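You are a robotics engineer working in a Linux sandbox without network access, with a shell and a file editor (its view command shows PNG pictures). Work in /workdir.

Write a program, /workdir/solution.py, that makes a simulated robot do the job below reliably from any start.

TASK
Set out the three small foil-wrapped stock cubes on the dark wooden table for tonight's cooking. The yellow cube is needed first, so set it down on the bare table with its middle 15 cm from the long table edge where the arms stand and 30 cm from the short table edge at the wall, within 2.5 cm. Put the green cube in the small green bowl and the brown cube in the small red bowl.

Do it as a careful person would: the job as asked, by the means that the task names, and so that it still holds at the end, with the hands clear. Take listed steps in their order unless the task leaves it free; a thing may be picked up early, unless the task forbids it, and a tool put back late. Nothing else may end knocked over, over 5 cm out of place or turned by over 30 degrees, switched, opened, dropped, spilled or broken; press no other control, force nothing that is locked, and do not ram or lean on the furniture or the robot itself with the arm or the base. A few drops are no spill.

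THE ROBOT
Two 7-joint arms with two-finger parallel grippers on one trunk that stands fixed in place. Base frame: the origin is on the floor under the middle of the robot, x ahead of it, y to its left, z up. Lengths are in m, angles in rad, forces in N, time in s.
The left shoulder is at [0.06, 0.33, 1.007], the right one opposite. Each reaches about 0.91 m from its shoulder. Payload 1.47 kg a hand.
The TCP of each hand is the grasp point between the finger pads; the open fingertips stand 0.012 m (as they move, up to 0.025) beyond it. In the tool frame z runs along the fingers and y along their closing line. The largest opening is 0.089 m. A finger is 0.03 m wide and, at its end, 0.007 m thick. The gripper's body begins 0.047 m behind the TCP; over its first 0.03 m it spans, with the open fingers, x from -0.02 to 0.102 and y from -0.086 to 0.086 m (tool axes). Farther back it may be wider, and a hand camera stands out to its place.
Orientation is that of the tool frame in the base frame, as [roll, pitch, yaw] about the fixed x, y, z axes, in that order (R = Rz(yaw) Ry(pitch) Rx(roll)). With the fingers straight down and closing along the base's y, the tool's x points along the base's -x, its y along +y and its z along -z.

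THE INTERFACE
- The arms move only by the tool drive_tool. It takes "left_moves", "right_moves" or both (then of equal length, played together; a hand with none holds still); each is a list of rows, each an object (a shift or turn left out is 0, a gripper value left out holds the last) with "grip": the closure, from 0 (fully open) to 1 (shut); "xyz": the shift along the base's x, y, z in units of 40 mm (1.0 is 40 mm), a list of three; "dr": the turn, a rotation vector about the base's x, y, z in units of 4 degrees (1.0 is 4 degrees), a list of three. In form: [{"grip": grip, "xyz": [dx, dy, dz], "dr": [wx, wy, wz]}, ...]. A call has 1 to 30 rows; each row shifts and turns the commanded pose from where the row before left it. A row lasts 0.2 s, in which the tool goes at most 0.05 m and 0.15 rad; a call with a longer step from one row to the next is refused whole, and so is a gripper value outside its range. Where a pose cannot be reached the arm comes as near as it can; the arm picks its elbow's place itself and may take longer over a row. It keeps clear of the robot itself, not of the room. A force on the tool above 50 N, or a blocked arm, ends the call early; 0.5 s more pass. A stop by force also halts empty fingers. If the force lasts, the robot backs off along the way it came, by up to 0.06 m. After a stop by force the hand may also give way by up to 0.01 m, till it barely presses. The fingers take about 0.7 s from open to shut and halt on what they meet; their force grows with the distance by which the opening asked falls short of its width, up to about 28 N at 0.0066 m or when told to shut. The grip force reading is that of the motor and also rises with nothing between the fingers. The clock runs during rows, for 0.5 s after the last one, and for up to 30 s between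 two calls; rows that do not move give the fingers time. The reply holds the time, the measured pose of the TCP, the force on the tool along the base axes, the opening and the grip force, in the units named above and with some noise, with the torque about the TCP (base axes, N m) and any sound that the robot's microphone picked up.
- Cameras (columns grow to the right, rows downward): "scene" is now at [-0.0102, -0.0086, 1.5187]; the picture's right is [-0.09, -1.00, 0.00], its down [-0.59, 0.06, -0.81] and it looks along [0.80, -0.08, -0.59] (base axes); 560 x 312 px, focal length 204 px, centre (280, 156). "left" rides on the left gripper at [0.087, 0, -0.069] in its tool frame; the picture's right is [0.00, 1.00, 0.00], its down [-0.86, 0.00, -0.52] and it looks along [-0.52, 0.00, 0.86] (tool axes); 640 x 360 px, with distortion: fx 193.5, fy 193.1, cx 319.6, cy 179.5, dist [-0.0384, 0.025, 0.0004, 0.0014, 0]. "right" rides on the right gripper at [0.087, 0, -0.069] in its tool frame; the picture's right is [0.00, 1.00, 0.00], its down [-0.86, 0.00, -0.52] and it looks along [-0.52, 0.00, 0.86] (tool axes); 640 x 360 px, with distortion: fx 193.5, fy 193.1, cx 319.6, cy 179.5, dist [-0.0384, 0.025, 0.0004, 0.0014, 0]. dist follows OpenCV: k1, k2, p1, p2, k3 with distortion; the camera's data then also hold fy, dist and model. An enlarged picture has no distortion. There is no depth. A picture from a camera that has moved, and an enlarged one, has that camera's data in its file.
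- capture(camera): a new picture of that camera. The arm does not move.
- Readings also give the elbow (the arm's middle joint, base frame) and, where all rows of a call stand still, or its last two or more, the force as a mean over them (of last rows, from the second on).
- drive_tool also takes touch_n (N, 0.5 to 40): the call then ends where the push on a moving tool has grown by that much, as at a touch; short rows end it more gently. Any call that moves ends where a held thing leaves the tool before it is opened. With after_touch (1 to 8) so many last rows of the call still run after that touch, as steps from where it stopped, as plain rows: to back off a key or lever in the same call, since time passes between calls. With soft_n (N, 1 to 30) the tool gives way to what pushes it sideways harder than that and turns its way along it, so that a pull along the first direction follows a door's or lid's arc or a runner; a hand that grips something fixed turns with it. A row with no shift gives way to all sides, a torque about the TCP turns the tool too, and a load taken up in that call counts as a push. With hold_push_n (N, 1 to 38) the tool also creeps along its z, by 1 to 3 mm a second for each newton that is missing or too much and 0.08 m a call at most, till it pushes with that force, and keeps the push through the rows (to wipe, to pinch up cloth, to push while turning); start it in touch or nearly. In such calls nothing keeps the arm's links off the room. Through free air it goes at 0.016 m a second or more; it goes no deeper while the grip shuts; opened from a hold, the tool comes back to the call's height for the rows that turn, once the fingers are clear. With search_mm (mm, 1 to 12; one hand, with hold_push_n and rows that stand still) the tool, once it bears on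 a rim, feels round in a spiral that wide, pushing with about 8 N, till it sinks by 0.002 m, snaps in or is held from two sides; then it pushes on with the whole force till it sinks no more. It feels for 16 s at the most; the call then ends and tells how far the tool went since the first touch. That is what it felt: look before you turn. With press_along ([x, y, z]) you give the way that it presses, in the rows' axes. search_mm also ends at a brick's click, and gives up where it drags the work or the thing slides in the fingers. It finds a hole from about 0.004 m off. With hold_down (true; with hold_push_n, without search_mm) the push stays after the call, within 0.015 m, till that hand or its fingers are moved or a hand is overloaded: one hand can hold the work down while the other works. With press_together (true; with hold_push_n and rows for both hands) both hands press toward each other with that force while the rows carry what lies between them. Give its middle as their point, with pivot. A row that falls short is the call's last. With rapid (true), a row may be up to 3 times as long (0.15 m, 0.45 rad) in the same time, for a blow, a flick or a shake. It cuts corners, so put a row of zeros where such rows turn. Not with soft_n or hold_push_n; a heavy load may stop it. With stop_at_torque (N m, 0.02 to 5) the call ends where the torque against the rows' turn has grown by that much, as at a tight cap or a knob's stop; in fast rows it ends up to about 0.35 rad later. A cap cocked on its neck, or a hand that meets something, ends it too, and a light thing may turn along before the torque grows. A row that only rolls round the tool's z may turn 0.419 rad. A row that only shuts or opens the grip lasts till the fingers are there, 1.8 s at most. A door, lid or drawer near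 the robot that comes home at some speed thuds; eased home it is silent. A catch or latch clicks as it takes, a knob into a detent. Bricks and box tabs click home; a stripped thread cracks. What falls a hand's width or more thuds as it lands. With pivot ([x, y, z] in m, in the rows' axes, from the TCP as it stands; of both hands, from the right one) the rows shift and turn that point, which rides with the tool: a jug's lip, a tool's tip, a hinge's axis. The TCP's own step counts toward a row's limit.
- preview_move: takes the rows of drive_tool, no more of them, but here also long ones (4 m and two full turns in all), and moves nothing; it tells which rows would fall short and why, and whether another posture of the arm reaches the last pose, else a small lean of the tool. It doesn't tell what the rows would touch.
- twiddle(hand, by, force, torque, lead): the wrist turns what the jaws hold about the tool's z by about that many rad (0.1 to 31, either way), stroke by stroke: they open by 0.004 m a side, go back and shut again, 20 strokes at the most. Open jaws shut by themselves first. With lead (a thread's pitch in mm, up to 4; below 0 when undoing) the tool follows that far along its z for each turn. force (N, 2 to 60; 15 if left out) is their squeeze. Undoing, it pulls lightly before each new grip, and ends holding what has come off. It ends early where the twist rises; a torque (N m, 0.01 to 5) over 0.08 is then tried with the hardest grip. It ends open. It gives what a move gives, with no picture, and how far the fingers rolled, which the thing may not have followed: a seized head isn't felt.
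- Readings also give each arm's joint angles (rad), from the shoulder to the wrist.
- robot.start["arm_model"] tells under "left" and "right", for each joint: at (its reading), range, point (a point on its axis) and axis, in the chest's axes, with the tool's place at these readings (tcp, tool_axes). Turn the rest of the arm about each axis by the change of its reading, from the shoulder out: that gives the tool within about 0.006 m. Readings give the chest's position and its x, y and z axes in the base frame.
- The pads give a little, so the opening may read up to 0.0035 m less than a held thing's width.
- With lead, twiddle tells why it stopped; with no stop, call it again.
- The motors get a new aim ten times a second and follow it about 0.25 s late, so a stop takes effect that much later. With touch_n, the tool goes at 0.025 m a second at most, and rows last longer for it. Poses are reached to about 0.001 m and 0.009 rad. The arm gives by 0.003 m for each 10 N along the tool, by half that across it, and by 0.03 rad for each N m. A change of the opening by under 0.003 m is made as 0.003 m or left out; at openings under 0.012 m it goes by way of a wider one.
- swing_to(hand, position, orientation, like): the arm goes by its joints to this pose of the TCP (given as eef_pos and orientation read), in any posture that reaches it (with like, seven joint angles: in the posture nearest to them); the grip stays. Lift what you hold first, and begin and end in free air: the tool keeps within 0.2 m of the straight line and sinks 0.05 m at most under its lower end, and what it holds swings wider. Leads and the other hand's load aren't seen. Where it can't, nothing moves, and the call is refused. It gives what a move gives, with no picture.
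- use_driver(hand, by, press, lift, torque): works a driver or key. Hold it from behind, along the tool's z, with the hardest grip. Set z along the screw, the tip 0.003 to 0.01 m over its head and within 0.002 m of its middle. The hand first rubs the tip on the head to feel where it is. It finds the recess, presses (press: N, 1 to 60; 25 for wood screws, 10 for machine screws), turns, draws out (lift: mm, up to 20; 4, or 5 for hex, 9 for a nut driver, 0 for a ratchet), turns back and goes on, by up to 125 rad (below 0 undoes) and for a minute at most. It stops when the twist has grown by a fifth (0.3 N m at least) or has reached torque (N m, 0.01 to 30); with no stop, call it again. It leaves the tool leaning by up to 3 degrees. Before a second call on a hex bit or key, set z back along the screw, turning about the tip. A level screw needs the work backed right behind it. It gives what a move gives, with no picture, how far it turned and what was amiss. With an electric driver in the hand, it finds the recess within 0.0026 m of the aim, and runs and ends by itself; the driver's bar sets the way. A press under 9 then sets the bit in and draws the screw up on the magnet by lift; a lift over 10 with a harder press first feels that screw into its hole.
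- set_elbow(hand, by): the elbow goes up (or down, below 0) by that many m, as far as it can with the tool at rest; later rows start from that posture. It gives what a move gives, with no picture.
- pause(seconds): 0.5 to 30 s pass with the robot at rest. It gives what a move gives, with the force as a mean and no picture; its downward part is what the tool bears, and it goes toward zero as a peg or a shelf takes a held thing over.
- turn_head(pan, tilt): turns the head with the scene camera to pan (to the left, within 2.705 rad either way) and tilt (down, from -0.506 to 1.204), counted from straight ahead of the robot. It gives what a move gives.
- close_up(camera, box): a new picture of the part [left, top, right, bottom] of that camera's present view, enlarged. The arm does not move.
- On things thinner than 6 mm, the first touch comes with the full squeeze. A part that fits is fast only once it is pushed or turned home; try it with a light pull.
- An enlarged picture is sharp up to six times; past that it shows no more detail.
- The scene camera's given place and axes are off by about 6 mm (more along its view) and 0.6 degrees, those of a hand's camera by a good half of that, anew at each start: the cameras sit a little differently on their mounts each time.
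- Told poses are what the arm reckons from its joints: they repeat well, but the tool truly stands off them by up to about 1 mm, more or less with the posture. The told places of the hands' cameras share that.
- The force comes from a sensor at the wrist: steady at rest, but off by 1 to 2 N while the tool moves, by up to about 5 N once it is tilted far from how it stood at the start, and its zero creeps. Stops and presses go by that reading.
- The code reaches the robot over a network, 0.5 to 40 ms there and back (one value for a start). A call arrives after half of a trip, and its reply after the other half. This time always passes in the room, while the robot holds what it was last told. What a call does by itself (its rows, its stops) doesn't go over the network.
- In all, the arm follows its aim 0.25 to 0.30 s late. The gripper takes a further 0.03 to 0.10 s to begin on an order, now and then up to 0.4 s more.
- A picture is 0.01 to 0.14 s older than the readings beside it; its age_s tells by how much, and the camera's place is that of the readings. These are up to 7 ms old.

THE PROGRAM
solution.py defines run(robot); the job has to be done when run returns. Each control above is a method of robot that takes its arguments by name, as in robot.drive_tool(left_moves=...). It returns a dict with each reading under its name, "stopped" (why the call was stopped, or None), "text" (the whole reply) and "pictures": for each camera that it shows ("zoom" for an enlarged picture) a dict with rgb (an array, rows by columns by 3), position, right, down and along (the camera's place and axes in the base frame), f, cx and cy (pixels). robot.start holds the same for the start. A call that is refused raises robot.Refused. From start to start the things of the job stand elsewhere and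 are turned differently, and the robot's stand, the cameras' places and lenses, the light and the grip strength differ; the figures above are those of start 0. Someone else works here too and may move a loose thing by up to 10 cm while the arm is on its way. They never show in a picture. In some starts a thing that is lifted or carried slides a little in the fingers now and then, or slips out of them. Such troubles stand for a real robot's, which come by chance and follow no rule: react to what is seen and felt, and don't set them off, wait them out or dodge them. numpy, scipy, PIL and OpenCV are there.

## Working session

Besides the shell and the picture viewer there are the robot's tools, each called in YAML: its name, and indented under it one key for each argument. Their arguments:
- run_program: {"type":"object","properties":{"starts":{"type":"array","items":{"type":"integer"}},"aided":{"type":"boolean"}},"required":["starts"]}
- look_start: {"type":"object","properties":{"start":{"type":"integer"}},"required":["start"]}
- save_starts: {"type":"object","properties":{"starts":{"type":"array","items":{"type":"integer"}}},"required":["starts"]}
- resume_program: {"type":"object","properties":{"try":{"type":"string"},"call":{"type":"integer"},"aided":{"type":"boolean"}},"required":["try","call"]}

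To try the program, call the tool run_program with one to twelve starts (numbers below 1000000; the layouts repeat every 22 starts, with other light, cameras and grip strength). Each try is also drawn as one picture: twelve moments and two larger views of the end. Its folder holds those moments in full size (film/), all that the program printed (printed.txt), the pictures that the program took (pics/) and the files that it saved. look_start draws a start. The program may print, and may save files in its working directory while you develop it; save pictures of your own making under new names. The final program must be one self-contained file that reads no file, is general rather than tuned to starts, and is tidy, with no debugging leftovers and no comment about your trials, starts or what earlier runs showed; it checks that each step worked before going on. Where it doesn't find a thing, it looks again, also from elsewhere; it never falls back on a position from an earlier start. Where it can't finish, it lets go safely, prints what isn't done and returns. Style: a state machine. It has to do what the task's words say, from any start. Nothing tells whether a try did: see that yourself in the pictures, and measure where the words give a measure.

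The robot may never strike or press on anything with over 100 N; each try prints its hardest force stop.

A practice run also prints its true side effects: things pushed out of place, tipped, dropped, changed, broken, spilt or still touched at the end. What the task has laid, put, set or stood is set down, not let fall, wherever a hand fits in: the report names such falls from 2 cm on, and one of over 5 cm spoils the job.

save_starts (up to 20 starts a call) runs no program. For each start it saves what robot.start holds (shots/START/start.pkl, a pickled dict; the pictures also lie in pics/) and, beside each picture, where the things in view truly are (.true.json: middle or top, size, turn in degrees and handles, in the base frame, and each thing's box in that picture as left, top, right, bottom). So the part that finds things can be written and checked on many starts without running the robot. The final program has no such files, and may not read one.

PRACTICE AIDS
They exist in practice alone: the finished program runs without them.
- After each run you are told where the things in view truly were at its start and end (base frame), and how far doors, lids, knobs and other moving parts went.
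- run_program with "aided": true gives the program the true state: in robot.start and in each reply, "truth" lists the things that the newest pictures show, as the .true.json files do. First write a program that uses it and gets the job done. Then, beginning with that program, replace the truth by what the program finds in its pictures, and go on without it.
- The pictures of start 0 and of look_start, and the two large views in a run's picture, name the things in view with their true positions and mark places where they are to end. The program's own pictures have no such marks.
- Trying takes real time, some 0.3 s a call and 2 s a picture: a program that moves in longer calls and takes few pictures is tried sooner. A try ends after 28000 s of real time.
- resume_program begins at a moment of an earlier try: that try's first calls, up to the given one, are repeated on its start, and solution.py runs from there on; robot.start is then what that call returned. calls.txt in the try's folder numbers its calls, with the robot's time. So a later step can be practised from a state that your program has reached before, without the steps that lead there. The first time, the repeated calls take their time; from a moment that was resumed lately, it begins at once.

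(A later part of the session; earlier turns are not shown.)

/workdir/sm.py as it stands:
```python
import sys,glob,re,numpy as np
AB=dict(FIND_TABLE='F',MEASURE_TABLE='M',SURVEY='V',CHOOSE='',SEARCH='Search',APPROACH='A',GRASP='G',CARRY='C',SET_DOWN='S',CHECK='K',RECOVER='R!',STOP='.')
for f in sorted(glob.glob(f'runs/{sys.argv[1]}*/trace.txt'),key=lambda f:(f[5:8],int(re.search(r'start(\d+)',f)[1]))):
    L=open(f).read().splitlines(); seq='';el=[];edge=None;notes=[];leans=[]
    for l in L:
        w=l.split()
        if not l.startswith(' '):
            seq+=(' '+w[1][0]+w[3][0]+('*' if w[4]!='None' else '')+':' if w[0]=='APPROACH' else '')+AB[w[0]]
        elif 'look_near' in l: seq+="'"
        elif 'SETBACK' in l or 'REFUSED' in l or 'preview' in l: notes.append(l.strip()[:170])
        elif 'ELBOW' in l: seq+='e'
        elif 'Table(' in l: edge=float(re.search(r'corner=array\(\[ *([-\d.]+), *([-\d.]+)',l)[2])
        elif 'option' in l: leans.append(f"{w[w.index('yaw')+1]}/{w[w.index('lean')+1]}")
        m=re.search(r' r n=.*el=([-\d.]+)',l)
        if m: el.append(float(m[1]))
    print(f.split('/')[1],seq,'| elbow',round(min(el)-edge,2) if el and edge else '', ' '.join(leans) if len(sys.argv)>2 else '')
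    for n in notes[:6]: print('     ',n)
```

run_program:
  starts: [200,201,202,203,204,205,206,207]

```text
start 200: the program ran to its end; ended at 102 s after 79 calls; force stops 0; side effects: none; picture: runs/014_start200/film.png
truly, at the start (base frame, m): chicken stock cube middle [0.464, 0.128, 0.917], turned 71.0 degrees; edge of the table top [0.59, -0.15, 0.91], turned 180.0 degrees; vegetable stock cube middle [0.478, -0.081, 0.917], turned -105.0 degrees; bowl top [0.624, -0.017, 0.916], turned -88.0 degrees; beef stock cube middle [0.583, 0.186, 0.917], turned -74.0 degrees; bowl top [0.573, 0.392, 0.916], turned -21.0 degrees; prep bowl middle [0.624, -0.017, 0.931], turned -88.0 degrees; prep bowl middle [0.573, 0.392, 0.931], turned -21.0 degrees
truly, at the end (base frame, m): chicken stock cube middle [0.594, -0.15, 0.917], turned 75.0 degrees; edge of the table top [0.59, -0.15, 0.91], turned 180.0 degrees; vegetable stock cube middle [0.621, -0.009, 0.923], turned -102.0 degrees; bowl top [0.622, -0.013, 0.916], turned -85.0 degrees; beef stock cube middle [0.58, 0.387, 0.923], turned -73.0 degrees; bowl top [0.576, 0.391, 0.916], turned -19.0 degrees; prep bowl middle [0.576, 0.391, 0.931], turned -19.0 degrees; orange half middle [0.85, -0.363, 0.932], turned -180.0 degrees; orange half middle [0.85, -0.298, 0.932], turned -180.0 degrees; fruit plate middle [0.85, -0.33, 0.918], turned -154.0 degrees; prep bowl middle [0.622, -0.013, 0.931], turned -85.0 degrees
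Done: the yellow cube is on its spot.
Done: the green cube is in the green bowl.
Done: the brown cube is in the red bowl.

start 201: the program ran to its end; ended at 100 s after 79 calls; force stops 0; side effects: none; picture: runs/014_start201/film.png
truly, at the start (base frame, m): chicken stock cube middle [0.538, -0.056, 0.917], turned 93.0 degrees; edge of the table top [0.59, -0.25, 0.91], turned -180.0 degrees; vegetable stock cube middle [0.468, -0.14, 0.917], turned 165.0 degrees; bowl top [0.629, -0.144, 0.916], turned -80.0 degrees; beef stock cube middle [0.558, 0.051, 0.917], turned 94.0 degrees; bowl top [0.539, 0.191, 0.916], turned -142.0 degrees; prep bowl middle [0.539, 0.191, 0.931], turned -142.0 degrees; prep bowl middle [0.629, -0.144, 0.931], turned -80.0 degrees
truly, at the end (base frame, m): chicken stock cube middle [0.6, -0.248, 0.917], turned 90.0 degrees; edge of the table top [0.59, -0.25, 0.91], turned -180.0 degrees; vegetable stock cube middle [0.623, -0.144, 0.923], turned 166.0 degrees; bowl top [0.626, -0.144, 0.916], turned -80.0 degrees; beef stock cube middle [0.538, 0.187, 0.923], turned 90.0 degrees; bowl top [0.539, 0.189, 0.916], turned -142.0 degrees; prep bowl middle [0.626, -0.144, 0.931], turned -80.0 degrees; orange half middle [0.85, -0.463, 0.932], turned -180.0 degrees; orange half middle [0.85, -0.397, 0.932], turned -180.0 degrees; fruit plate middle [0.85, -0.43, 0.918], turned -154.0 degrees; prep bowl middle [0.539, 0.189, 0.931], turned -142.0 degrees; dark roast coffee pod middle [0.74, 0.46, 0.932], turned 180.0 degrees; sponge middle [0.77, -0.1, 0.926]
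truly, parts that move: ceiling light switch rocker turns from -7 (shut) to 7 (open) degrees: 7 at the start, 7 to 7 on the way, 7 at the end
Done: the yellow cube is on its spot.
Done: the green cube is in the green bowl.
Done: the brown cube is in the red bowl.

start 202: the program ran to its end; ended at 112 s after 81 calls; force stops 0; side effects: none; picture: runs/014_start202/film.png
truly, at the start (base frame, m): chicken stock cube middle [0.538, -0.027, 0.917], turned 166.0 degrees; edge of the table top [0.64, -0.2, 0.91], turned -180.0 degrees; vegetable stock cube middle [0.562, -0.108, 0.917], turned 78.0 degrees; beef stock cube middle [0.735, -0.003, 0.917], turned 29.0 degrees; prep bowl middle [0.736, 0.092, 0.931], turned -14.0 degrees
truly, at the end (base frame, m): chicken stock cube middle [0.651, -0.197, 0.917], turned 120.0 degrees; edge of the table top [0.64, -0.2, 0.91], turned -180.0 degrees; vegetable stock cube middle [0.721, -0.16, 0.923], turned 162.0 degrees; bowl top [0.72, -0.161, 0.916], turned -90.0 degrees; beef stock cube middle [0.735, 0.103, 0.923], turned 42.0 degrees; bowl top [0.736, 0.099, 0.916], turned -19.0 degrees; prep bowl middle [0.72, -0.161, 0.931], turned -90.0 degrees; orange half middle [0.9, -0.413, 0.932], turned -180.0 degrees; orange half middle [0.9, -0.347, 0.932], turned -180.0 degrees; fruit plate middle [0.9, -0.38, 0.918], turned -154.0 degrees; sponge middle [0.82, -0.05, 0.926]
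truly, parts that move: twine drawer slides from 0 (shut) to 98 (open) mm: 0 at the start, 0 to 0 on the way, 0 at the end
Done: the yellow cube is on its spot.
Done: the green cube is in the green bowl.
Done: the brown cube is in the red bowl.

start 203: the program ran to its end; ended at 106 s after 81 calls; force stops 0; side effects: none; picture: runs/014_start203/film.png
truly, at the start (base frame, m): chicken stock cube middle [0.605, 0.06, 0.917], turned -49.0 degrees; edge of the table top [0.59, -0.15, 0.91], turned 180.0 degrees; vegetable stock cube middle [0.573, -0.052, 0.917], turned -5.0 degrees; bowl top [0.662, -0.057, 0.916], turned -72.0 degrees; beef stock cube middle [0.601, 0.222, 0.917], turned -93.0 degrees; bowl top [0.501, 0.315, 0.916], turned -6.0 degrees; prep bowl middle [0.501, 0.315, 0.931], turned -6.0 degrees; ceiling light switch rocker middle [0.29, -0.561, 1.243], turned to 7.0 degrees (shut -7.0, open 7.0); prep bowl middle [0.662, -0.057, 0.931], turned -72.0 degrees
truly, at the end (base frame, m): chicken stock cube middle [0.599, -0.147, 0.917], turned -105.0 degrees; edge of the table top [0.59, -0.15, 0.91], turned 180.0 degrees; vegetable stock cube middle [0.659, -0.058, 0.923], turned 0.0 degrees; bowl top [0.66, -0.058, 0.916], turned -72.0 degrees; beef stock cube middle [0.501, 0.309, 0.923], turned -89.0 degrees; bowl top [0.501, 0.314, 0.916], turned -6.0 degrees; prep bowl middle [0.501, 0.314, 0.931], turned -6.0 degrees; prep bowl middle [0.66, -0.058, 0.931], turned -72.0 degrees; orange half middle [0.85, -0.363, 0.932], turned -180.0 degrees; orange half middle [0.85, -0.298, 0.932], turned -180.0 degrees; fruit plate middle [0.85, -0.33, 0.918], turned -154.0 degrees; sponge middle [0.77, 0.0, 0.926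]
truly, parts that move: ceiling light switch rocker turns from -7 (shut) to 7 (open) degrees: 7 at the start, 7 to 7 on the way, 7 at the end
Done: the yellow cube is on its spot.
Done: the green cube is in the green bowl.
Done: the brown cube is in the red bowl.

start 204: the program ran to its end; ended at 111 s after 83 calls; force stops 0; side effects: none; picture: runs/014_start204/film.png
truly, at the start (base frame, m): chicken stock cube middle [0.589, 0.031, 0.917], turned 168.0 degrees; edge of the table top [0.59, -0.15, 0.91], turned -180.0 degrees; vegetable stock cube middle [0.535, 0.009, 0.917], turned -140.0 degrees; bowl top [0.498, -0.099, 0.916], turned 29.0 degrees; beef stock cube middle [0.713, 0.108, 0.917], turned -170.0 degrees; bowl top [0.63, 0.374, 0.916], turned -175.0 degrees; prep bowl middle [0.498, -0.099, 0.931], turned 29.0 degrees; prep bowl middle [0.63, 0.374, 0.931], turned -175.0 degrees
truly, at the end (base frame, m): chicken stock cube middle [0.603, -0.149, 0.917], turned 165.0 degrees; edge of the table top [0.59, -0.15, 0.91], turned -180.0 degrees; vegetable stock cube middle [0.495, -0.108, 0.923], turned -134.0 degrees; bowl top [0.498, -0.103, 0.916], turned 30.0 degrees; beef stock cube middle [0.627, 0.367, 0.923], turned -147.0 degrees; bowl top [0.63, 0.372, 0.916], turned -175.0 degrees; prep bowl middle [0.498, -0.103, 0.931], turned 30.0 degrees; prep bowl middle [0.63, 0.372, 0.931], turned -175.0 degrees; orange half middle [0.85, -0.363, 0.932], turned -180.0 degrees; orange half middle [0.85, -0.297, 0.932], turned -180.0 degrees; fruit plate middle [0.85, -0.33, 0.918], turned -154.0 degrees
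truly, parts that move: ceiling light switch rocker turns from -7 (shut) to 7 (open) degrees: 7 at the start, 7 to 7 on the way, 7 at the end
Done: the yellow cube is on its spot.
Done: the green cube is in the green bowl.
Done: the brown cube is in the red bowl.

start 205: the program ran to its end; ended at 108 s after 82 calls; force stops 0; side effects: none; picture: runs/014_start205/film.png
truly, at the start (base frame, m): chicken stock cube middle [0.58, -0.004, 0.917], turned 158.0 degrees; edge of the table top [0.59, -0.2, 0.91], turned 180.0 degrees; vegetable stock cube middle [0.533, -0.031, 0.917], turned 76.0 degrees; bowl top [0.639, -0.084, 0.916], turned -4.0 degrees; beef stock cube middle [0.511, 0.148, 0.917], turned -86.0 degrees; bowl top [0.495, 0.237, 0.916], turned 101.0 degrees; prep bowl middle [0.495, 0.237, 0.931], turned 101.0 degrees; prep bowl middle [0.639, -0.084, 0.931], turned -4.0 degrees
truly, at the end (base frame, m): chicken stock cube middle [0.604, -0.198, 0.917], turned 165.0 degrees; edge of the table top [0.59, -0.2, 0.91], turned 180.0 degrees; vegetable stock cube middle [0.644, -0.081, 0.923], turned 72.0 degrees; bowl top [0.641, -0.083, 0.916], turned -6.0 degrees; beef stock cube middle [0.504, 0.232, 0.923], turned -87.0 degrees; bowl top [0.499, 0.235, 0.916], turned 103.0 degrees; prep bowl middle [0.499, 0.235, 0.931], turned 103.0 degrees; orange half middle [0.85, -0.413, 0.932], turned -180.0 degrees; prep bowl middle [0.641, -0.083, 0.931], turned -6.0 degrees; orange half middle [0.85, -0.348, 0.932], turned -180.0 degrees; fruit plate middle [0.85, -0.38, 0.918], turned -154.0 degrees; dark roast coffee pod middle [0.74, 0.51, 0.932], turned 180.0 degrees; sponge middle [0.77, -0.05, 0.926]
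Done: the yellow cube is on its spot.
Done: the green cube is in the green bowl.
Done: the brown cube is in the red bowl.

start 206: the program ran to its end; ended at 106 s after 82 calls; force stops 0; side effects: none; picture: runs/014_start206/film.png
truly, at the start (base frame, m): chicken stock cube middle [0.665, -0.073, 0.917], turned 88.0 degrees; edge of the table top [0.64, -0.2, 0.91], turned 180.0 degrees; vegetable stock cube middle [0.54, -0.097, 0.917], turned -155.0 degrees; bowl top [0.711, 0.08, 0.916], turned -19.0 degrees; beef stock cube middle [0.542, 0.069, 0.917], turned 59.0 degrees; bowl top [0.625, 0.3, 0.916], turned 122.0 degrees; prep bowl middle [0.625, 0.3, 0.931], turned 122.0 degrees
truly, at the end (base frame, m): chicken stock cube middle [0.654, -0.197, 0.917], turned 75.0 degrees; edge of the table top [0.64, -0.2, 0.91], turned 180.0 degrees; vegetable stock cube middle [0.708, 0.081, 0.923], turned 180.0 degrees; bowl top [0.709, 0.081, 0.916], turned -19.0 degrees; beef stock cube middle [0.619, 0.297, 0.923], turned 58.0 degrees; bowl top [0.622, 0.299, 0.916], turned 119.0 degrees; prep bowl middle [0.622, 0.299, 0.931], turned 119.0 degrees; orange half middle [0.9, -0.413, 0.932], turned -180.0 degrees; orange half middle [0.9, -0.348, 0.932], turned -180.0 degrees; fruit plate middle [0.9, -0.38, 0.918], turned -154.0 degrees; sponge middle [0.82, -0.05, 0.926]
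Done: the yellow cube is on its spot.
Done: the green cube is in the green bowl.
Done: the brown cube is in the red bowl.

start 207: the program ran to its end; ended at 109 s after 81 calls; force stops 0; side effects: none; picture: runs/014_start207/film.png
truly, at the start (base frame, m): chicken stock cube middle [0.619, 0.008, 0.917], turned 68.0 degrees; edge of the table top [0.64, -0.2, 0.91], turned 180.0 degrees; vegetable stock cube middle [0.515, -0.158, 0.917], turned -128.0 degrees; bowl top [0.714, 0.017, 0.916], turned -73.0 degrees; beef stock cube middle [0.553, 0.055, 0.917], turned 140.0 degrees; bowl top [0.561, 0.261, 0.916], turned -92.0 degrees; prep bowl middle [0.561, 0.261, 0.931], turned -92.0 degrees; ceiling light switch rocker middle [0.34, -0.611, 1.243], turned to 7.0 degrees (shut -7.0, open 7.0); prep bowl middle [0.714, 0.017, 0.931], turned -73.0 degrees
truly, at the end (base frame, m): chicken stock cube middle [0.651, -0.197, 0.917], turned 75.0 degrees; edge of the table top [0.64, -0.2, 0.91], turned 180.0 degrees; vegetable stock cube middle [0.712, 0.011, 0.923], turned 3.0 degrees; bowl top [0.712, 0.014, 0.916], turned -70.0 degrees; beef stock cube middle [0.564, 0.258, 0.923], turned 135.0 degrees; bowl top [0.561, 0.261, 0.916], turned -92.0 degrees; prep bowl middle [0.561, 0.261, 0.931], turned -92.0 degrees; orange half middle [0.9, -0.413, 0.932], turned -180.0 degrees; orange half middle [0.9, -0.348, 0.932], turned -180.0 degrees; fruit plate middle [0.9, -0.38, 0.918], turned -154.0 degrees; sponge middle [0.82, -0.05, 0.926]
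truly, parts that move: ceiling light switch rocker turns from -7 (shut) to 7 (open) degrees: 7 at the start, 7 to 7 on the way, 7 at the end
Done: the yellow cube is on its spot.
Done: the green cube is in the green bowl.
Done: the brown cube is in the red bowl.
```

```bash
cd /workdir && python3 sm.py 014 v; grep -h "Table(" runs/014*/trace.txt; grep -h -B3 -A12 '"edge of the table"' start0/pics/000_scene.true.json 2>/dev/null | head -60; ls start0/pics shots | head -30
```

```text
014_start200 FMV yr:A'GC'SK' gr:A'GC'SK' bl:A'GC'SK'V. | elbow 0.1 72/0 75/0 76/0 75/0 -72/0 -75/0
014_start201 FMV yr:A'GC'SK' gr:A'GC'SK' bl:A'GC'SK'V. | elbow 0.18 92/0 90/0 164/0 165/0 -86/0 -90/0
014_start202 FMV yr:A'GC'SK' gr:A'GC'SK' bl:A'GC'SK'V. | elbow 0.18 76/0 30/0 78/0 165/10 120/24 135/17
014_start203 FMV yl:A'GC'SK' gr:A'GC'SK' bl:A'GC'SK'V. | elbow 0.1 -140/0 -195/17 174/0 180/10 -94/0 -90/0
014_start204 FMV yr:A''GC'SK' gl:A'GC'SK' bl:A'GC'SK'V. | elbow 0.11 168/0 165/0 -140/0 -135/0 -170/17 -150/17
014_start205 FMV yr:A''GC'SK' gr:A'GC'SK' bl:A'GC'SK'V. | elbow 0.15 158/0 165/0 76/0 75/0 -86/0 -90/0
014_start206 FMV yr:A''GC'SK' gl:A'GC'SK' bl:A'GC'SK'V. | elbow 0.17 178/10 165/10 -156/0 -180/10 -120/0 -120/0
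014_start207 FMV yr:A'GC'SK' gr:A'GC'SK' bl:A'GC'SK'V. | elbow 0.18 158/10 165/10 52/0 180/17 -42/0 -45/0
    Table(top=np.float64(0.9103001613393242), corner=array([ 0.44509503, -0.44482581]), turn=np.float64(0.001875000000000071))
    Table(top=np.float64(0.9096000317068115), corner=array([ 0.44867017, -0.54449684]), turn=np.float64(-0.005046707480057311))
    Table(top=np.float64(0.9106000317068115), corner=array([ 0.50586672, -0.49590202]), turn=np.float64(0.005625000000000213))
    Table(top=np.float64(0.9102000043904783), corner=array([ 0.45047517, -0.44680659]), turn=np.float64(0.003750000000000142))
    Table(top=np.float64(0.9103004409703596), corner=array([ 0.44799574, -0.44761384]), turn=np.float64(-0.009374999999999911))
    Table(top=np.float64(0.9100000520741179), corner=array([ 0.45086503, -0.4970029 ]), turn=np.float64(-0.007140792519943151))
    Table(top=np.float64(0.9095000043904783), corner=array([ 0.49834632, -0.49646584]), turn=np.float64(0.0))
    Table(top=np.float64(0.9104009229155179), corner=array([ 0.49725921, -0.49589633]), turn=np.float64(-0.003749999999999698))
shots:
0
1
10
11
12
13
14
15
16
17
18
19
2
20
21
22
23
24
25
26
27
28
29
3
30
31
32
33
34
```

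View /workdir/runs/014_start206/film.png

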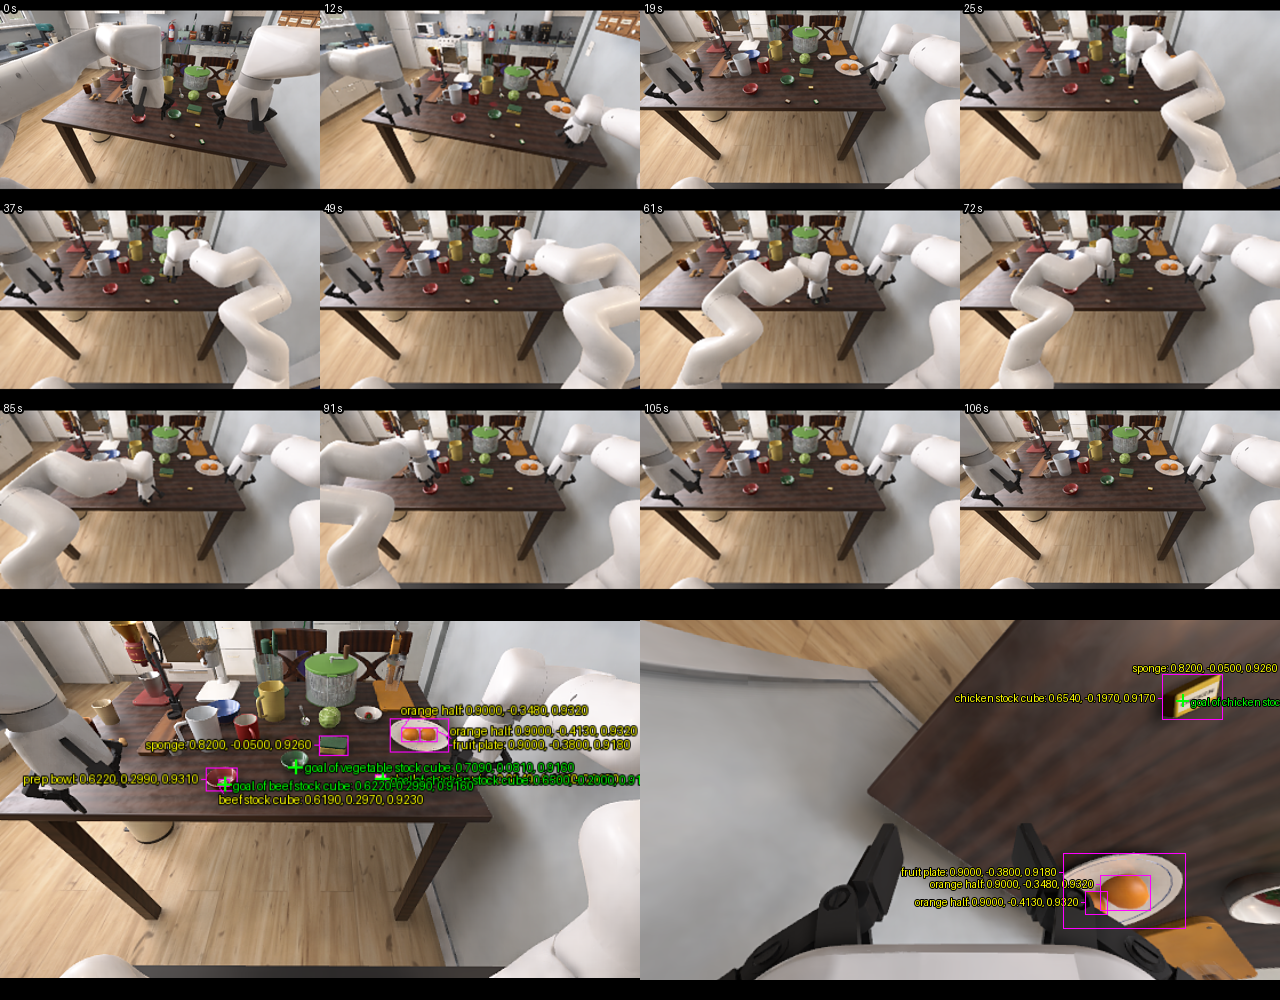

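```bash
cd /workdir && for d in runs/014*; do echo $d; grep -m1 look_over $d/trace.txt | sed 's/s=[0-9.]*//g; s/h=14//g' | cut -c1-200; done; ls runs/014_start200; head -c 600 runs/014_start200/calls.txt
```

```text
runs/014_start200
    look_over 2.6s: gb [ 0.603 -0.013] ; rb [0.556 0.388] ; gc [ 0.461 -0.077]  ; yc [0.449 0.129]  ; bc [0.565 0.187]  
runs/014_start201
    look_over 2.5s: gb [ 0.622 -0.143] ; rb [0.53  0.187] ; yc [ 0.532 -0.056]  ; gc [ 0.463 -0.139]  ; bc [0.55 0.05]  
runs/014_start202
    look_over 2.9s: gb [ 0.715 -0.159] ; rb [0.727 0.092] ; yc [ 0.533 -0.026]  ; gc [ 0.558 -0.105]  ; bc [ 0.728 -0.001]  
runs/014_start203
    look_over 2.6s: gb [ 0.661 -0.056] ; rb [0.502 0.317] ; yc [0.604 0.063]  ; gc [ 0.571 -0.049]  ; bc [0.601 0.226]  
runs/014_start204
    look_over 2.6s: gb [ 0.493 -0.099] ; rb [0.62  0.367] ; yc [0.582 0.03 ]  ; gc [0.53  0.008]  ; bc [0.705 0.107]  
runs/014_start205
    look_over 2.5s: gb [ 0.636 -0.073] ; rb [0.492 0.242] ; yc [0.578 0.005]  ; gc [ 0.532 -0.022]  ; bc [0.51  0.156]  
runs/014_start206
    look_over 2.9s: gb [0.706 0.083] ; rb [0.623 0.299] ; yc [ 0.66  -0.071]  ; gc [ 0.535 -0.095]  ; bc [0.538 0.07 ]  
runs/014_start207
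    look_over 2.8s: gb [0.707 0.008] ; rb [0.556 0.25 ] ; yc [ 0.612 -0.002]  ; gc [ 0.506 -0.167]  ; bc [0.546 0.046]  
calls.txt
film
film.png
looks.pkl
pics
printed.txt
solution.py
trace.txt
1 2.9 s drive_tool
2 6.2 s drive_tool
3 10.7 s drive_tool
4 11.7 s drive_tool
5 13.3 s drive_tool
6 14.2 s drive_tool
7 16.2 s drive_tool
8 16.2 s capture
9 17.8 s drive_tool
10 18.9 s turn_head
11 18.9 s capture
12 18.9 s close_up
13 18.9 s close_up
14 21.9 s preview_move
15 25.3 s drive_tool
16 25.3 s capture
17 26.1 s preview_move
18 27.1 s drive_tool
19 30.1 s drive_tool
20 31.2 s drive_tool
21 32.6 s drive_tool
22 32.6 s preview_move
23 36.0 s drive_tool
24 36.0 s capture
25 36.8 s preview_move
26 37.7 s drive_tool
27 40.5 s drive_tool
28 42.2 s drive_tool
29 43.2 s drive_tool
30 44.1 s d
```

run_program:
  starts: [208,209,210,211,212,213,214,215,216,217,218,219]

```text
start 208: the program ran to its end; ended at 111 s after 81 calls; force stops 0; side effects: none; picture: runs/015_start208/film.png
truly, at the start (base frame, m): chicken stock cube middle [0.467, 0.056, 0.917], turned -126.0 degrees; edge of the table top [0.59, -0.2, 0.91], turned 180.0 degrees; vegetable stock cube middle [0.521, -0.09, 0.917], turned 67.0 degrees; bowl top [0.765, -0.166, 0.916], turned 169.0 degrees; beef stock cube middle [0.479, 0.166, 0.917], turned -83.0 degrees; bowl top [0.62, -0.011, 0.916], turned -169.0 degrees; prep bowl middle [0.62, -0.011, 0.931], turned -169.0 degrees
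truly, at the end (base frame, m): chicken stock cube middle [0.602, -0.206, 0.917], turned -120.0 degrees; edge of the table top [0.59, -0.2, 0.91], turned 180.0 degrees; vegetable stock cube middle [0.766, -0.168, 0.923], turned -148.0 degrees; bowl top [0.765, -0.166, 0.916], turned 169.0 degrees; beef stock cube middle [0.613, -0.014, 0.923], turned -151.0 degrees; bowl top [0.617, -0.012, 0.916], turned -172.0 degrees; orange half middle [0.85, -0.413, 0.932], turned -180.0 degrees; fruit plate middle [0.85, -0.38, 0.918], turned -154.0 degrees; orange half middle [0.85, -0.348, 0.932], turned -180.0 degrees; prep bowl middle [0.765, -0.166, 0.931], turned 169.0 degrees; prep bowl middle [0.617, -0.012, 0.931], turned -172.0 degrees; dark roast coffee pod middle [0.74, 0.51, 0.932], turned 180.0 degrees
truly, parts that move: twine drawer slides from 0 (shut) to 98 (open) mm: 0 at the start, 0 to 0 on the way, 0 at the end
Done: the yellow cube is on its spot.
Done: the green cube is in the green bowl.
Done: the brown cube is in the red bowl.

start 209: the program ran to its end; ended at 105 s after 79 calls; force stops 0; side effects: none; picture: runs/015_start209/film.png
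truly, at the start (base frame, m): chicken stock cube middle [0.564, -0.084, 0.917], turned 17.0 degrees; edge of the table top [0.59, -0.25, 0.91], turned -180.0 degrees; vegetable stock cube middle [0.522, -0.219, 0.917], turned 171.0 degrees; bowl top [0.66, -0.07, 0.916], turned -180.0 degrees; beef stock cube middle [0.573, 0.064, 0.917], turned 52.0 degrees; bowl top [0.51, 0.224, 0.916], turned -179.0 degrees; prep bowl middle [0.51, 0.224, 0.931], turned -179.0 degrees; prep bowl middle [0.66, -0.07, 0.931], turned -180.0 degrees
truly, at the end (base frame, m): chicken stock cube middle [0.606, -0.257, 0.917], turned 15.0 degrees; edge of the table top [0.59, -0.25, 0.91], turned -180.0 degrees; vegetable stock cube middle [0.665, -0.069, 0.923], turned -134.0 degrees; bowl top [0.661, -0.071, 0.916], turned -179.0 degrees; beef stock cube middle [0.51, 0.218, 0.923], turned 43.0 degrees; bowl top [0.512, 0.223, 0.916], turned 179.0 degrees; prep bowl middle [0.512, 0.223, 0.931], turned 179.0 degrees; orange half middle [0.85, -0.463, 0.932], turned -180.0 degrees; fruit plate middle [0.85, -0.43, 0.918], turned -154.0 degrees; orange half middle [0.85, -0.397, 0.932], turned -180.0 degrees; prep bowl middle [0.661, -0.071, 0.931], turned -179.0 degrees; dark roast coffee pod middle [0.74, 0.46, 0.932], turned 180.0 degrees
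truly, parts that move: twine drawer slides from 0 (shut) to 98 (open) mm: 0 at the start, 0 to 0 on the way, 0 at the end
Done: the yellow cube is on its spot.
Done: the green cube is in the green bowl.
Done: the brown cube is in the red bowl.

start 210: the program ran to its end; ended at 111 s after 81 calls; force stops 0; side effects: none; picture: runs/015_start210/film.png
truly, at the start (base frame, m): chicken stock cube middle [0.539, 0.083, 0.917], turned 108.0 degrees; edge of the table top [0.59, -0.2, 0.91], turned 180.0 degrees; vegetable stock cube middle [0.466, 0.015, 0.917], turned -48.0 degrees; bowl top [0.651, 0.014, 0.916], turned 34.0 degrees; beef stock cube middle [0.667, 0.235, 0.917], turned -123.0 degrees; bowl top [0.586, 0.247, 0.916], turned -95.0 degrees; prep bowl middle [0.586, 0.247, 0.931], turned -95.0 degrees; prep bowl middle [0.651, 0.014, 0.931], turned 34.0 degrees
truly, at the end (base frame, m): chicken stock cube middle [0.6, -0.199, 0.917], turned 105.0 degrees; edge of the table top [0.59, -0.2, 0.91], turned 180.0 degrees; vegetable stock cube middle [0.651, 0.014, 0.923], turned -165.0 degrees; bowl top [0.651, 0.014, 0.916], turned 34.0 degrees; beef stock cube middle [0.589, 0.248, 0.923], turned -120.0 degrees; bowl top [0.586, 0.248, 0.916], turned -94.0 degrees; prep bowl middle [0.586, 0.248, 0.931], turned -94.0 degrees; orange half middle [0.85, -0.413, 0.932], turned -180.0 degrees; orange half middle [0.85, -0.348, 0.932], turned -180.0 degrees; fruit plate middle [0.85, -0.38, 0.918], turned -154.0 degrees; dark roast coffee pod middle [0.74, 0.51, 0.932], turned 180.0 degrees; prep bowl middle [0.651, 0.014, 0.931], turned 34.0 degrees; sponge middle [0.77, -0.05, 0.926]
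Done: the yellow cube is on its spot.
Done: the green cube is in the green bowl.
Done: the brown cube is in the red bowl.

start 211: the program ran to its end; ended at 101 s after 79 calls; force stops 0; side effects: none; picture: runs/015_start211/film.png
truly, at the start (base frame, m): chicken stock cube middle [0.496, 0.066, 0.917], turned -173.0 degrees; edge of the table top [0.59, -0.2, 0.91], turned 180.0 degrees; vegetable stock cube middle [0.568, 0.051, 0.917], turned -102.0 degrees; bowl top [0.609, -0.055, 0.916], turned -39.0 degrees; beef stock cube middle [0.577, 0.257, 0.917], turned 120.0 degrees; bowl top [0.582, 0.138, 0.916], turned -17.0 degrees; prep bowl middle [0.582, 0.138, 0.931], turned -17.0 degrees; prep bowl middle [0.609, -0.055, 0.931], turned -39.0 degrees
truly, at the end (base frame, m): chicken stock cube middle [0.607, -0.197, 0.917], turned -180.0 degrees; edge of the table top [0.59, -0.2, 0.91], turned 180.0 degrees; vegetable stock cube middle [0.616, -0.05, 0.923], turned -107.0 degrees; bowl top [0.612, -0.054, 0.916], turned -42.0 degrees; beef stock cube middle [0.585, 0.131, 0.923], turned 121.0 degrees; bowl top [0.582, 0.138, 0.916], turned -17.0 degrees; orange half middle [0.85, -0.413, 0.932], turned -180.0 degrees; orange half middle [0.85, -0.348, 0.932], turned -180.0 degrees; fruit plate middle [0.85, -0.38, 0.918], turned -154.0 degrees; prep bowl middle [0.612, -0.054, 0.931], turned -42.0 degrees; prep bowl middle [0.582, 0.138, 0.931], turned -17.0 degrees; dark roast coffee pod middle [0.74, 0.51, 0.932], turned 180.0 degrees; sponge middle [0.77, -0.05, 0.926]
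Done: the yellow cube is on its spot.
Done: the green cube is in the green bowl.
Done: the brown cube is in the red bowl.

start 212: the program ran to its end; ended at 110 s after 80 calls; force stops 0; side effects: none; picture: runs/015_start212/film.png
truly, at the start (base frame, m): chicken stock cube middle [0.488, 0.113, 0.917], turned -162.0 degrees; edge of the table top [0.59, -0.2, 0.91], turned 180.0 degrees; vegetable stock cube middle [0.537, 0.05, 0.917], turned -171.0 degrees; bowl top [0.654, -0.106, 0.916], turned -5.0 degrees; beef stock cube middle [0.584, 0.243, 0.917], turned -4.0 degrees; bowl top [0.647, 0.156, 0.916], turned 122.0 degrees; prep bowl middle [0.654, -0.106, 0.931], turned -5.0 degrees; prep bowl middle [0.647, 0.156, 0.931], turned 122.0 degrees
truly, at the end (base frame, m): chicken stock cube middle [0.599, -0.203, 0.917], turned -165.0 degrees; edge of the table top [0.59, -0.2, 0.91], turned 180.0 degrees; vegetable stock cube middle [0.649, -0.11, 0.923], turned -179.0 degrees; bowl top [0.652, -0.109, 0.916], turned -3.0 degrees; beef stock cube middle [0.653, 0.151, 0.923], turned -3.0 degrees; bowl top [0.649, 0.153, 0.916], turned 119.0 degrees; prep bowl middle [0.652, -0.109, 0.931], turned -3.0 degrees; orange half middle [0.85, -0.413, 0.932], turned -180.0 degrees; orange half middle [0.85, -0.348, 0.932], turned -180.0 degrees; fruit plate middle [0.85, -0.38, 0.918], turned -154.0 degrees; dark roast coffee pod middle [0.74, 0.51, 0.932], turned 180.0 degrees; prep bowl middle [0.649, 0.153, 0.931], turned 119.0 degrees
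truly, parts that move: ceiling light switch rocker turns from -7 (shut) to 7 (open) degrees: 7 at the start, 7 to 7 on the way, 7 at the end
Done: the yellow cube is on its spot.
Done: the green cube is in the green bowl.
Done: the brown cube is in the red bowl.

start 213: the program ran to its end; ended at 111 s after 83 calls; force stops 0; side effects: none; picture: runs/015_start213/film.png
truly, at the start (base frame, m): chicken stock cube middle [0.471, 0.009, 0.917], turned -138.0 degrees; edge of the table top [0.59, -0.25, 0.91], turned 180.0 degrees; vegetable stock cube middle [0.494, -0.155, 0.917], turned -173.0 degrees; bowl top [0.581, -0.153, 0.916], turned 65.0 degrees; beef stock cube middle [0.541, 0.052, 0.917], turned -113.0 degrees; bowl top [0.496, 0.16, 0.916], turned -166.0 degrees; prep bowl middle [0.496, 0.16, 0.931], turned -166.0 degrees; prep bowl middle [0.581, -0.153, 0.931], turned 65.0 degrees
truly, at the end (base frame, m): chicken stock cube middle [0.597, -0.247, 0.917], turned -135.0 degrees; edge of the table top [0.59, -0.25, 0.91], turned 180.0 degrees; vegetable stock cube middle [0.588, -0.151, 0.923], turned -179.0 degrees; bowl top [0.583, -0.151, 0.916], turned 66.0 degrees; beef stock cube middle [0.488, 0.157, 0.923], turned -122.0 degrees; bowl top [0.494, 0.16, 0.916], turned -168.0 degrees; prep bowl middle [0.583, -0.151, 0.931], turned 66.0 degrees; orange half middle [0.85, -0.463, 0.932], turned -180.0 degrees; prep bowl middle [0.494, 0.16, 0.931], turned -168.0 degrees; orange half middle [0.85, -0.398, 0.932], turned -180.0 degrees; fruit plate middle [0.85, -0.43, 0.918], turned -154.0 degrees; dark roast coffee pod middle [0.74, 0.46, 0.932], turned 180.0 degrees; twine drawer middle [0.614, -0.592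, 1.455], slid to 0.0 (shut 0.0, open 0.098)
truly, parts that move: twine drawer slides from 0 (shut) to 98 (open) mm: 0 at the start, 0 to 0 on the way, 0 at the end
Done: the yellow cube is on its spot.
Done: the green cube is in the green bowl.
Done: the brown cube is in the red bowl.

start 214: the program ran to its end; ended at 102 s after 79 calls; force stops 0; side effects: none; picture: runs/015_start214/film.png
truly, at the start (base frame, m): chicken stock cube middle [0.478, 0.072, 0.917], turned -55.0 degrees; edge of the table top [0.59, -0.2, 0.91], turned 180.0 degrees; vegetable stock cube middle [0.533, -0.122, 0.917], turned 172.0 degrees; bowl top [0.576, -0.019, 0.916], turned -20.0 degrees; beef stock cube middle [0.481, 0.139, 0.917], turned 41.0 degrees; bowl top [0.596, 0.217, 0.916], turned 167.0 degrees; prep bowl middle [0.576, -0.019, 0.931], turned -20.0 degrees; prep bowl middle [0.596, 0.217, 0.931], turned 167.0 degrees
truly, at the end (base frame, m): chicken stock cube middle [0.597, -0.203, 0.917], turned -60.0 degrees; edge of the table top [0.59, -0.2, 0.91], turned 180.0 degrees; vegetable stock cube middle [0.569, -0.018, 0.923], turned 165.0 degrees; bowl top [0.574, -0.02, 0.916], turned -20.0 degrees; beef stock cube middle [0.592, 0.214, 0.923], turned 44.0 degrees; bowl top [0.595, 0.217, 0.916], turned 166.0 degrees; orange half middle [0.85, -0.413, 0.932], turned -180.0 degrees; orange half middle [0.85, -0.348, 0.932], turned -180.0 degrees; fruit plate middle [0.85, -0.38, 0.918], turned -154.0 degrees; prep bowl middle [0.595, 0.217, 0.931], turned 166.0 degrees; prep bowl middle [0.574, -0.02, 0.931], turned -20.0 degrees; dark roast coffee pod middle [0.74, 0.51, 0.932], turned 180.0 degrees
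Done: the yellow cube is on its spot.
Done: the green cube is in the green bowl.
Done: the brown cube is in the red bowl.

start 215: the program ran to its end; ended at 112 s after 79 calls; force stops 0; side effects: none; picture: runs/015_start215/film.png
truly, at the start (base frame, m): chicken stock cube middle [0.639, 0.125, 0.917], turned 122.0 degrees; edge of the table top [0.64, -0.2, 0.91], turned -180.0 degrees; vegetable stock cube middle [0.535, -0.039, 0.917], turned -56.0 degrees; bowl top [0.685, -0.08, 0.916], turned 113.0 degrees; beef stock cube middle [0.564, 0.184, 0.917], turned -116.0 degrees; bowl top [0.726, 0.069, 0.916], turned -81.0 degrees; prep bowl middle [0.685, -0.08, 0.931], turned 113.0 degrees
truly, at the end (base frame, m): chicken stock cube middle [0.645, -0.198, 0.917], turned 121.0 degrees; edge of the table top [0.64, -0.2, 0.91], turned -180.0 degrees; vegetable stock cube middle [0.687, -0.086, 0.923], turned -118.0 degrees; bowl top [0.686, -0.085, 0.916], turned 115.0 degrees; beef stock cube middle [0.722, 0.063, 0.923], turned -177.0 degrees; bowl top [0.724, 0.066, 0.916], turned -81.0 degrees; prep bowl middle [0.686, -0.085, 0.931], turned 115.0 degrees; orange half middle [0.9, -0.413, 0.932], turned -180.0 degrees; orange half middle [0.9, -0.347, 0.932], turned -180.0 degrees; fruit plate middle [0.9, -0.38, 0.918], turned -154.0 degrees; sponge middle [0.82, -0.05, 0.926]
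truly, parts that move: twine drawer slides from 0 (shut) to 98 (open) mm: 0 at the start, 0 to 0 on the way, 0 at the end
Done: the yellow cube is on its spot.
Done: the green cube is in the green bowl.
Done: the brown cube is in the red bowl.

start 216: the program ran to its end; ended at 107 s after 80 calls; force stops 0; side effects: none; picture: runs/015_start216/film.png
truly, at the start (base frame, m): chicken stock cube middle [0.508, 0.03, 0.917], turned -153.0 degrees; edge of the table top [0.59, -0.2, 0.91], turned -180.0 degrees; vegetable stock cube middle [0.466, -0.043, 0.917], turned 120.0 degrees; bowl top [0.517, 0.12, 0.916], turned 35.0 degrees; beef stock cube middle [0.626, 0.212, 0.917], turned 65.0 degrees; bowl top [0.634, -0.044, 0.916], turned 67.0 degrees; prep bowl middle [0.517, 0.12, 0.931], turned 35.0 degrees; prep bowl middle [0.634, -0.044, 0.931], turned 67.0 degrees
truly, at the end (base frame, m): chicken stock cube middle [0.602, -0.199, 0.917], turned -150.0 degrees; edge of the table top [0.59, -0.2, 0.91], turned -180.0 degrees; vegetable stock cube middle [0.515, 0.126, 0.923], turned 120.0 degrees; bowl top [0.517, 0.121, 0.916], turned 35.0 degrees; beef stock cube middle [0.632, -0.045, 0.923], turned -15.0 degrees; bowl top [0.634, -0.044, 0.916], turned 67.0 degrees; orange half middle [0.85, -0.413, 0.932], turned -180.0 degrees; orange half middle [0.85, -0.347, 0.932], turned -180.0 degrees; fruit plate middle [0.85, -0.38, 0.918], turned -154.0 degrees; prep bowl middle [0.634, -0.044, 0.931], turned 67.0 degrees; prep bowl middle [0.517, 0.121, 0.931], turned 35.0 degrees; dark roast coffee pod middle [0.74, 0.51, 0.932], turned 180.0 degrees
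Done: the yellow cube is on its spot.
Done: the green cube is in the green bowl.
Done: the brown cube is in the red bowl.

start 217: the program ran to its end; ended at 109 s after 80 calls; force stops 0; side effects: none; picture: runs/015_start217/film.png
truly, at the start (base frame, m): chicken stock cube middle [0.564, -0.095, 0.917], turned 80.0 degrees; edge of the table top [0.64, -0.25, 0.91], turned -180.0 degrees; vegetable stock cube middle [0.52, -0.184, 0.917], turned 122.0 degrees; bowl top [0.669, -0.104, 0.916], turned -4.0 degrees; beef stock cube middle [0.561, 0.006, 0.917], turned -75.0 degrees; bowl top [0.739, 0.058, 0.916], turned -80.0 degrees; prep bowl middle [0.669, -0.104, 0.931], turned -4.0 degrees
truly, at the end (base frame, m): chicken stock cube middle [0.649, -0.25, 0.917], turned 75.0 degrees; edge of the table top [0.64, -0.25, 0.91], turned -180.0 degrees; vegetable stock cube middle [0.666, -0.098, 0.923], turned 120.0 degrees; bowl top [0.668, -0.102, 0.916], turned -3.0 degrees; beef stock cube middle [0.733, 0.06, 0.923], turned -177.0 degrees; bowl top [0.737, 0.059, 0.916], turned -80.0 degrees; orange half middle [0.9, -0.463, 0.932], turned -180.0 degrees; orange half middle [0.9, -0.397, 0.932], turned -180.0 degrees; fruit plate middle [0.9, -0.43, 0.918], turned -154.0 degrees; prep bowl middle [0.668, -0.102, 0.931], turned -3.0 degrees; twine drawer middle [0.664, -0.592, 1.455], slid to 0.0 (shut 0.0, open 0.098); sponge middle [0.82, -0.1, 0.926]
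truly, parts that move: twine drawer slides from 0 (shut) to 98 (open) mm: 0 at the start, 0 to 0 on the way, 0 at the end
Done: the yellow cube is on its spot.
Done: the green cube is in the green bowl.
Done: the brown cube is in the red bowl.

start 218: the program ran to its end; ended at 105 s after 79 calls; force stops 0; side effects: none; picture: runs/015_start218/film.png
truly, at the start (base frame, m): chicken stock cube middle [0.539, -0.012, 0.917], turned 81.0 degrees; edge of the table top [0.59, -0.2, 0.91], turned 180.0 degrees; vegetable stock cube middle [0.476, -0.096, 0.917], turned -28.0 degrees; bowl top [0.641, -0.123, 0.916], turned 6.0 degrees; beef stock cube middle [0.579, 0.115, 0.917], turned 83.0 degrees; bowl top [0.687, 0.1, 0.916], turned 40.0 degrees; prep bowl middle [0.687, 0.1, 0.931], turned 40.0 degrees; prep bowl middle [0.641, -0.123, 0.931], turned 6.0 degrees
truly, at the end (base frame, m): chicken stock cube middle [0.6, -0.198, 0.917], turned 75.0 degrees; edge of the table top [0.59, -0.2, 0.91], turned 180.0 degrees; vegetable stock cube middle [0.636, -0.119, 0.923], turned -31.0 degrees; bowl top [0.639, -0.121, 0.916], turned 5.0 degrees; beef stock cube middle [0.683, 0.099, 0.923], turned 30.0 degrees; bowl top [0.687, 0.1, 0.916], turned 40.0 degrees; prep bowl middle [0.639, -0.121, 0.931], turned 5.0 degrees; orange half middle [0.85, -0.413, 0.932], turned -180.0 degrees; orange half middle [0.85, -0.348, 0.932], turned -180.0 degrees; fruit plate middle [0.85, -0.38, 0.918], turned -154.0 degrees; dark roast coffee pod middle [0.74, 0.51, 0.932], turned 180.0 degrees; sponge middle [0.77, -0.05, 0.926]; twine drawer middle [0.614, -0.542, 1.455], slid to 0.0 (shut 0.0, open 0.098)
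truly, parts that move: twine drawer slides from 0 (shut) to 98 (open) mm: 0 at the start, 0 to 0 on the way, 0 at the end
Done: the yellow cube is on its spot.
Done: the green cube is in the green bowl.
Done: the brown cube is in the red bowl.

start 219: the program ran to its end; ended at 117 s after 87 calls; force stops 0; side effects: none; picture: runs/015_start219/film.png
truly, at the start (base frame, m): chicken stock cube middle [0.501, 0.068, 0.917], turned -20.0 degrees; edge of the table top [0.59, -0.15, 0.91], turned -180.0 degrees; vegetable stock cube middle [0.494, -0.002, 0.917], turned -75.0 degrees; bowl top [0.629, 0.117, 0.916], turned 38.0 degrees; beef stock cube middle [0.575, 0.207, 0.917], turned -174.0 degrees; bowl top [0.621, 0.344, 0.916], turned 176.0 degrees
truly, at the end (base frame, m): chicken stock cube middle [0.6, -0.151, 0.917], turned -15.0 degrees; edge of the table top [0.59, -0.15, 0.91], turned -180.0 degrees; vegetable stock cube middle [0.632, 0.113, 0.923], turned -73.0 degrees; bowl top [0.63, 0.116, 0.916], turned 40.0 degrees; beef stock cube middle [0.627, 0.347, 0.923], turned -178.0 degrees; bowl top [0.622, 0.345, 0.916], turned 177.0 degrees; prep bowl middle [0.622, 0.345, 0.931], turned 177.0 degrees; orange half middle [0.85, -0.363, 0.932], turned -180.0 degrees; orange half middle [0.85, -0.297, 0.932], turned -180.0 degrees; fruit plate middle [0.85, -0.33, 0.918], turned -154.0 degrees
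truly, parts that move: ceiling light switch rocker turns from -7 (shut) to 7 (open) degrees: 7 at the start, 7 to 7 on the way, 7 at the end
APPROACH: the brown cube is no longer there
Done: the yellow cube is on its spot.
Done: the green cube is in the green bowl.
Done: the brown cube is in the red bowl.
```

```bash
cd /workdir && python3 sm.py 015 v; grep -A22 -m1 'APPROACH brown' runs/015_start219/trace.txt | cut -c1-220; grep -m1 look_over runs/015_start219/trace.txt
```

```text
015_start208 FMV yr:A'GC'SK' gr:A'GC'SK' bl:A'GC'SK'V. | elbow 0.13 54/0 60/0 68/0 -150/17 -82/0 -150/10
015_start209 FMV yr:A'GC'SK' gr:A'GC'SK' bl:A'GC'SK'V. | elbow 0.2 16/0 15/0 -8/0 45/0 -128/0 -135/0
015_start210 FMV yr:A'GC'SK' gl:A'GC'SK' bl:A'GC'SK'V. | elbow 0.13 108/0 105/0 -46/0 -165/10 -32/0 -30/0
015_start211 FMV yr:A'GC'SK' gr:A'GC'SK' bl:A'GC'SK'V. | elbow 0.15 96/0 90/0 78/0 75/0 -60/0 -60/10
015_start212 FMV yr:A'GC'SK' gr:A'GC'SK' bl:A'GC'SK'V. | elbow 0.14 108/0 105/0 190/0 180/0 -4/0 0/0
015_start213 FMV yr:A'GC'SK' gr:A''GC'SK' bl:A'GC'SK'V. | elbow 0.18 132/0 135/0 6/0 0/0 -116/0 -120/10
015_start214 FMV yr:A'GC'SK' gr:A'GC'SK' bl:A'GC'SK'V. | elbow 0.15 126/0 120/0 172/0 165/0 -138/0 -135/0
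015_start215 FMV yr:A'GC'SK' gr:A'GC'SK' bl:A'GC'SK'V. | elbow 0.19 32/-22 30/0 -56/0 -120/10 -116/0 -180/17
APPROACH brown cube left None
  #56 t=78.7 l n=5 g=[0.21]  [0.5809, 0.1945, 1.0066] [-180.    0.  -84.] w=0.0697 F=[0.0, 0.0, -0.2] el=0.28  
  #57 capture {'camera': 'left'}
    look_near 1.1s: gb [0.632 0.114] s=0.71; rb [0.628 0.329] s=0.59; gc [0.633 0.115] s=0.82 h=14
  SETBACK the brown cube is no longer there
    option [0.63  0.113 0.919] yaw -75 lean 0 open 0.027 cost 2.37
RECOVER brown cube left None
SURVEY brown cube left None
  #58 t=82.7 l n=11 g=[]  [0.3605, 0.4202, 1.1455] [-180.    0.  -84.] w=0.0697 F=[0.2, -0.3, -0.1] el=0.42  
  #60 capture {'camera': 'scene'}
  #61 close_up {'camera': 'scene', 'box': [229, 108, 398, 180]}
  #62 close_up {'camera': 'scene', 'box': [101, 108, 273, 180]}
    look_over 2.7s: gb [0.632 0.114] s=0.71; rb [0.623 0.345] s=0.57; yc [ 0.6   -0.147] s=0.87 h=14; bc [0.576 0.21 ] s=0.73 h=14; gc [0.633 0.115] s=0.82 h=14
CHOOSE brown cube left None
APPROACH brown cube left None
  #64 t=90.7 l n=16 g=[0.21]  [0.5764, 0.2105, 1.0067] [180.   0.   6.] w=0.0697 F=[0.3, -0.3, -0.1] el=0.29  
  #65 capture {'camera': 'left'}
    look_near 1.6s: gb [0.629 0.124] s=0.76; rb [0.621 0.342] s=0.71; bc [0.575 0.21 ] s=0.82 h=14; gc [0.632 0.119] s=0.69 h=14
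    option [0.575 0.21  0.913] yaw 6 lean 0 open 0.046 cost 0.18
GRASP brown cube left None
  #67 t=94.0 l n=2 g=[0.48]  [0.5743, 0.2097, 0.9973] [-180.   -0.    6.] w=0.0455 F=[0.2, 0.0, -0.1] el=0.30  
  #68 t=97.0 l n=12 g=[] T [0.5748, 0.2099, 0.939] [180.  -0.   6.] w=0.0455 F=[0.2, 0.1, -0.1] el=0.29  
  #69 t=98.2 l n=1 g=[1.0]  [0.5747, 0.21, 0.9389] [180.  -0.   6.] w=0.0221 F=[0.2, -0.1, -0.1] el=0.29  
    look_over 2.8s: gb [0.635 0.101] s=0.61; rb [0.628 0.329] s=0.59; yc [0.506 0.056] s=0.75 h=14; gc [ 0.499 -0.014] s=0.79 h=14; bc [0.581 0.194] s=0.74 h=14Traceback (most recent call last):
  File "/workdir/sm.py", line 12, in <module>
    elif 'Table(' in l: edge=float(re.search(r'corner=array\(\[ *([-\d.]+), *([-\d.]+)',l)[2])
                                   ~~~~~~~~~~~~~~~~~~~~~~~~~~~~~~~~~~~~~~~~~~~~~~~~~~~~~~~^^^
TypeError: 'NoneType' object is not subscriptable
```

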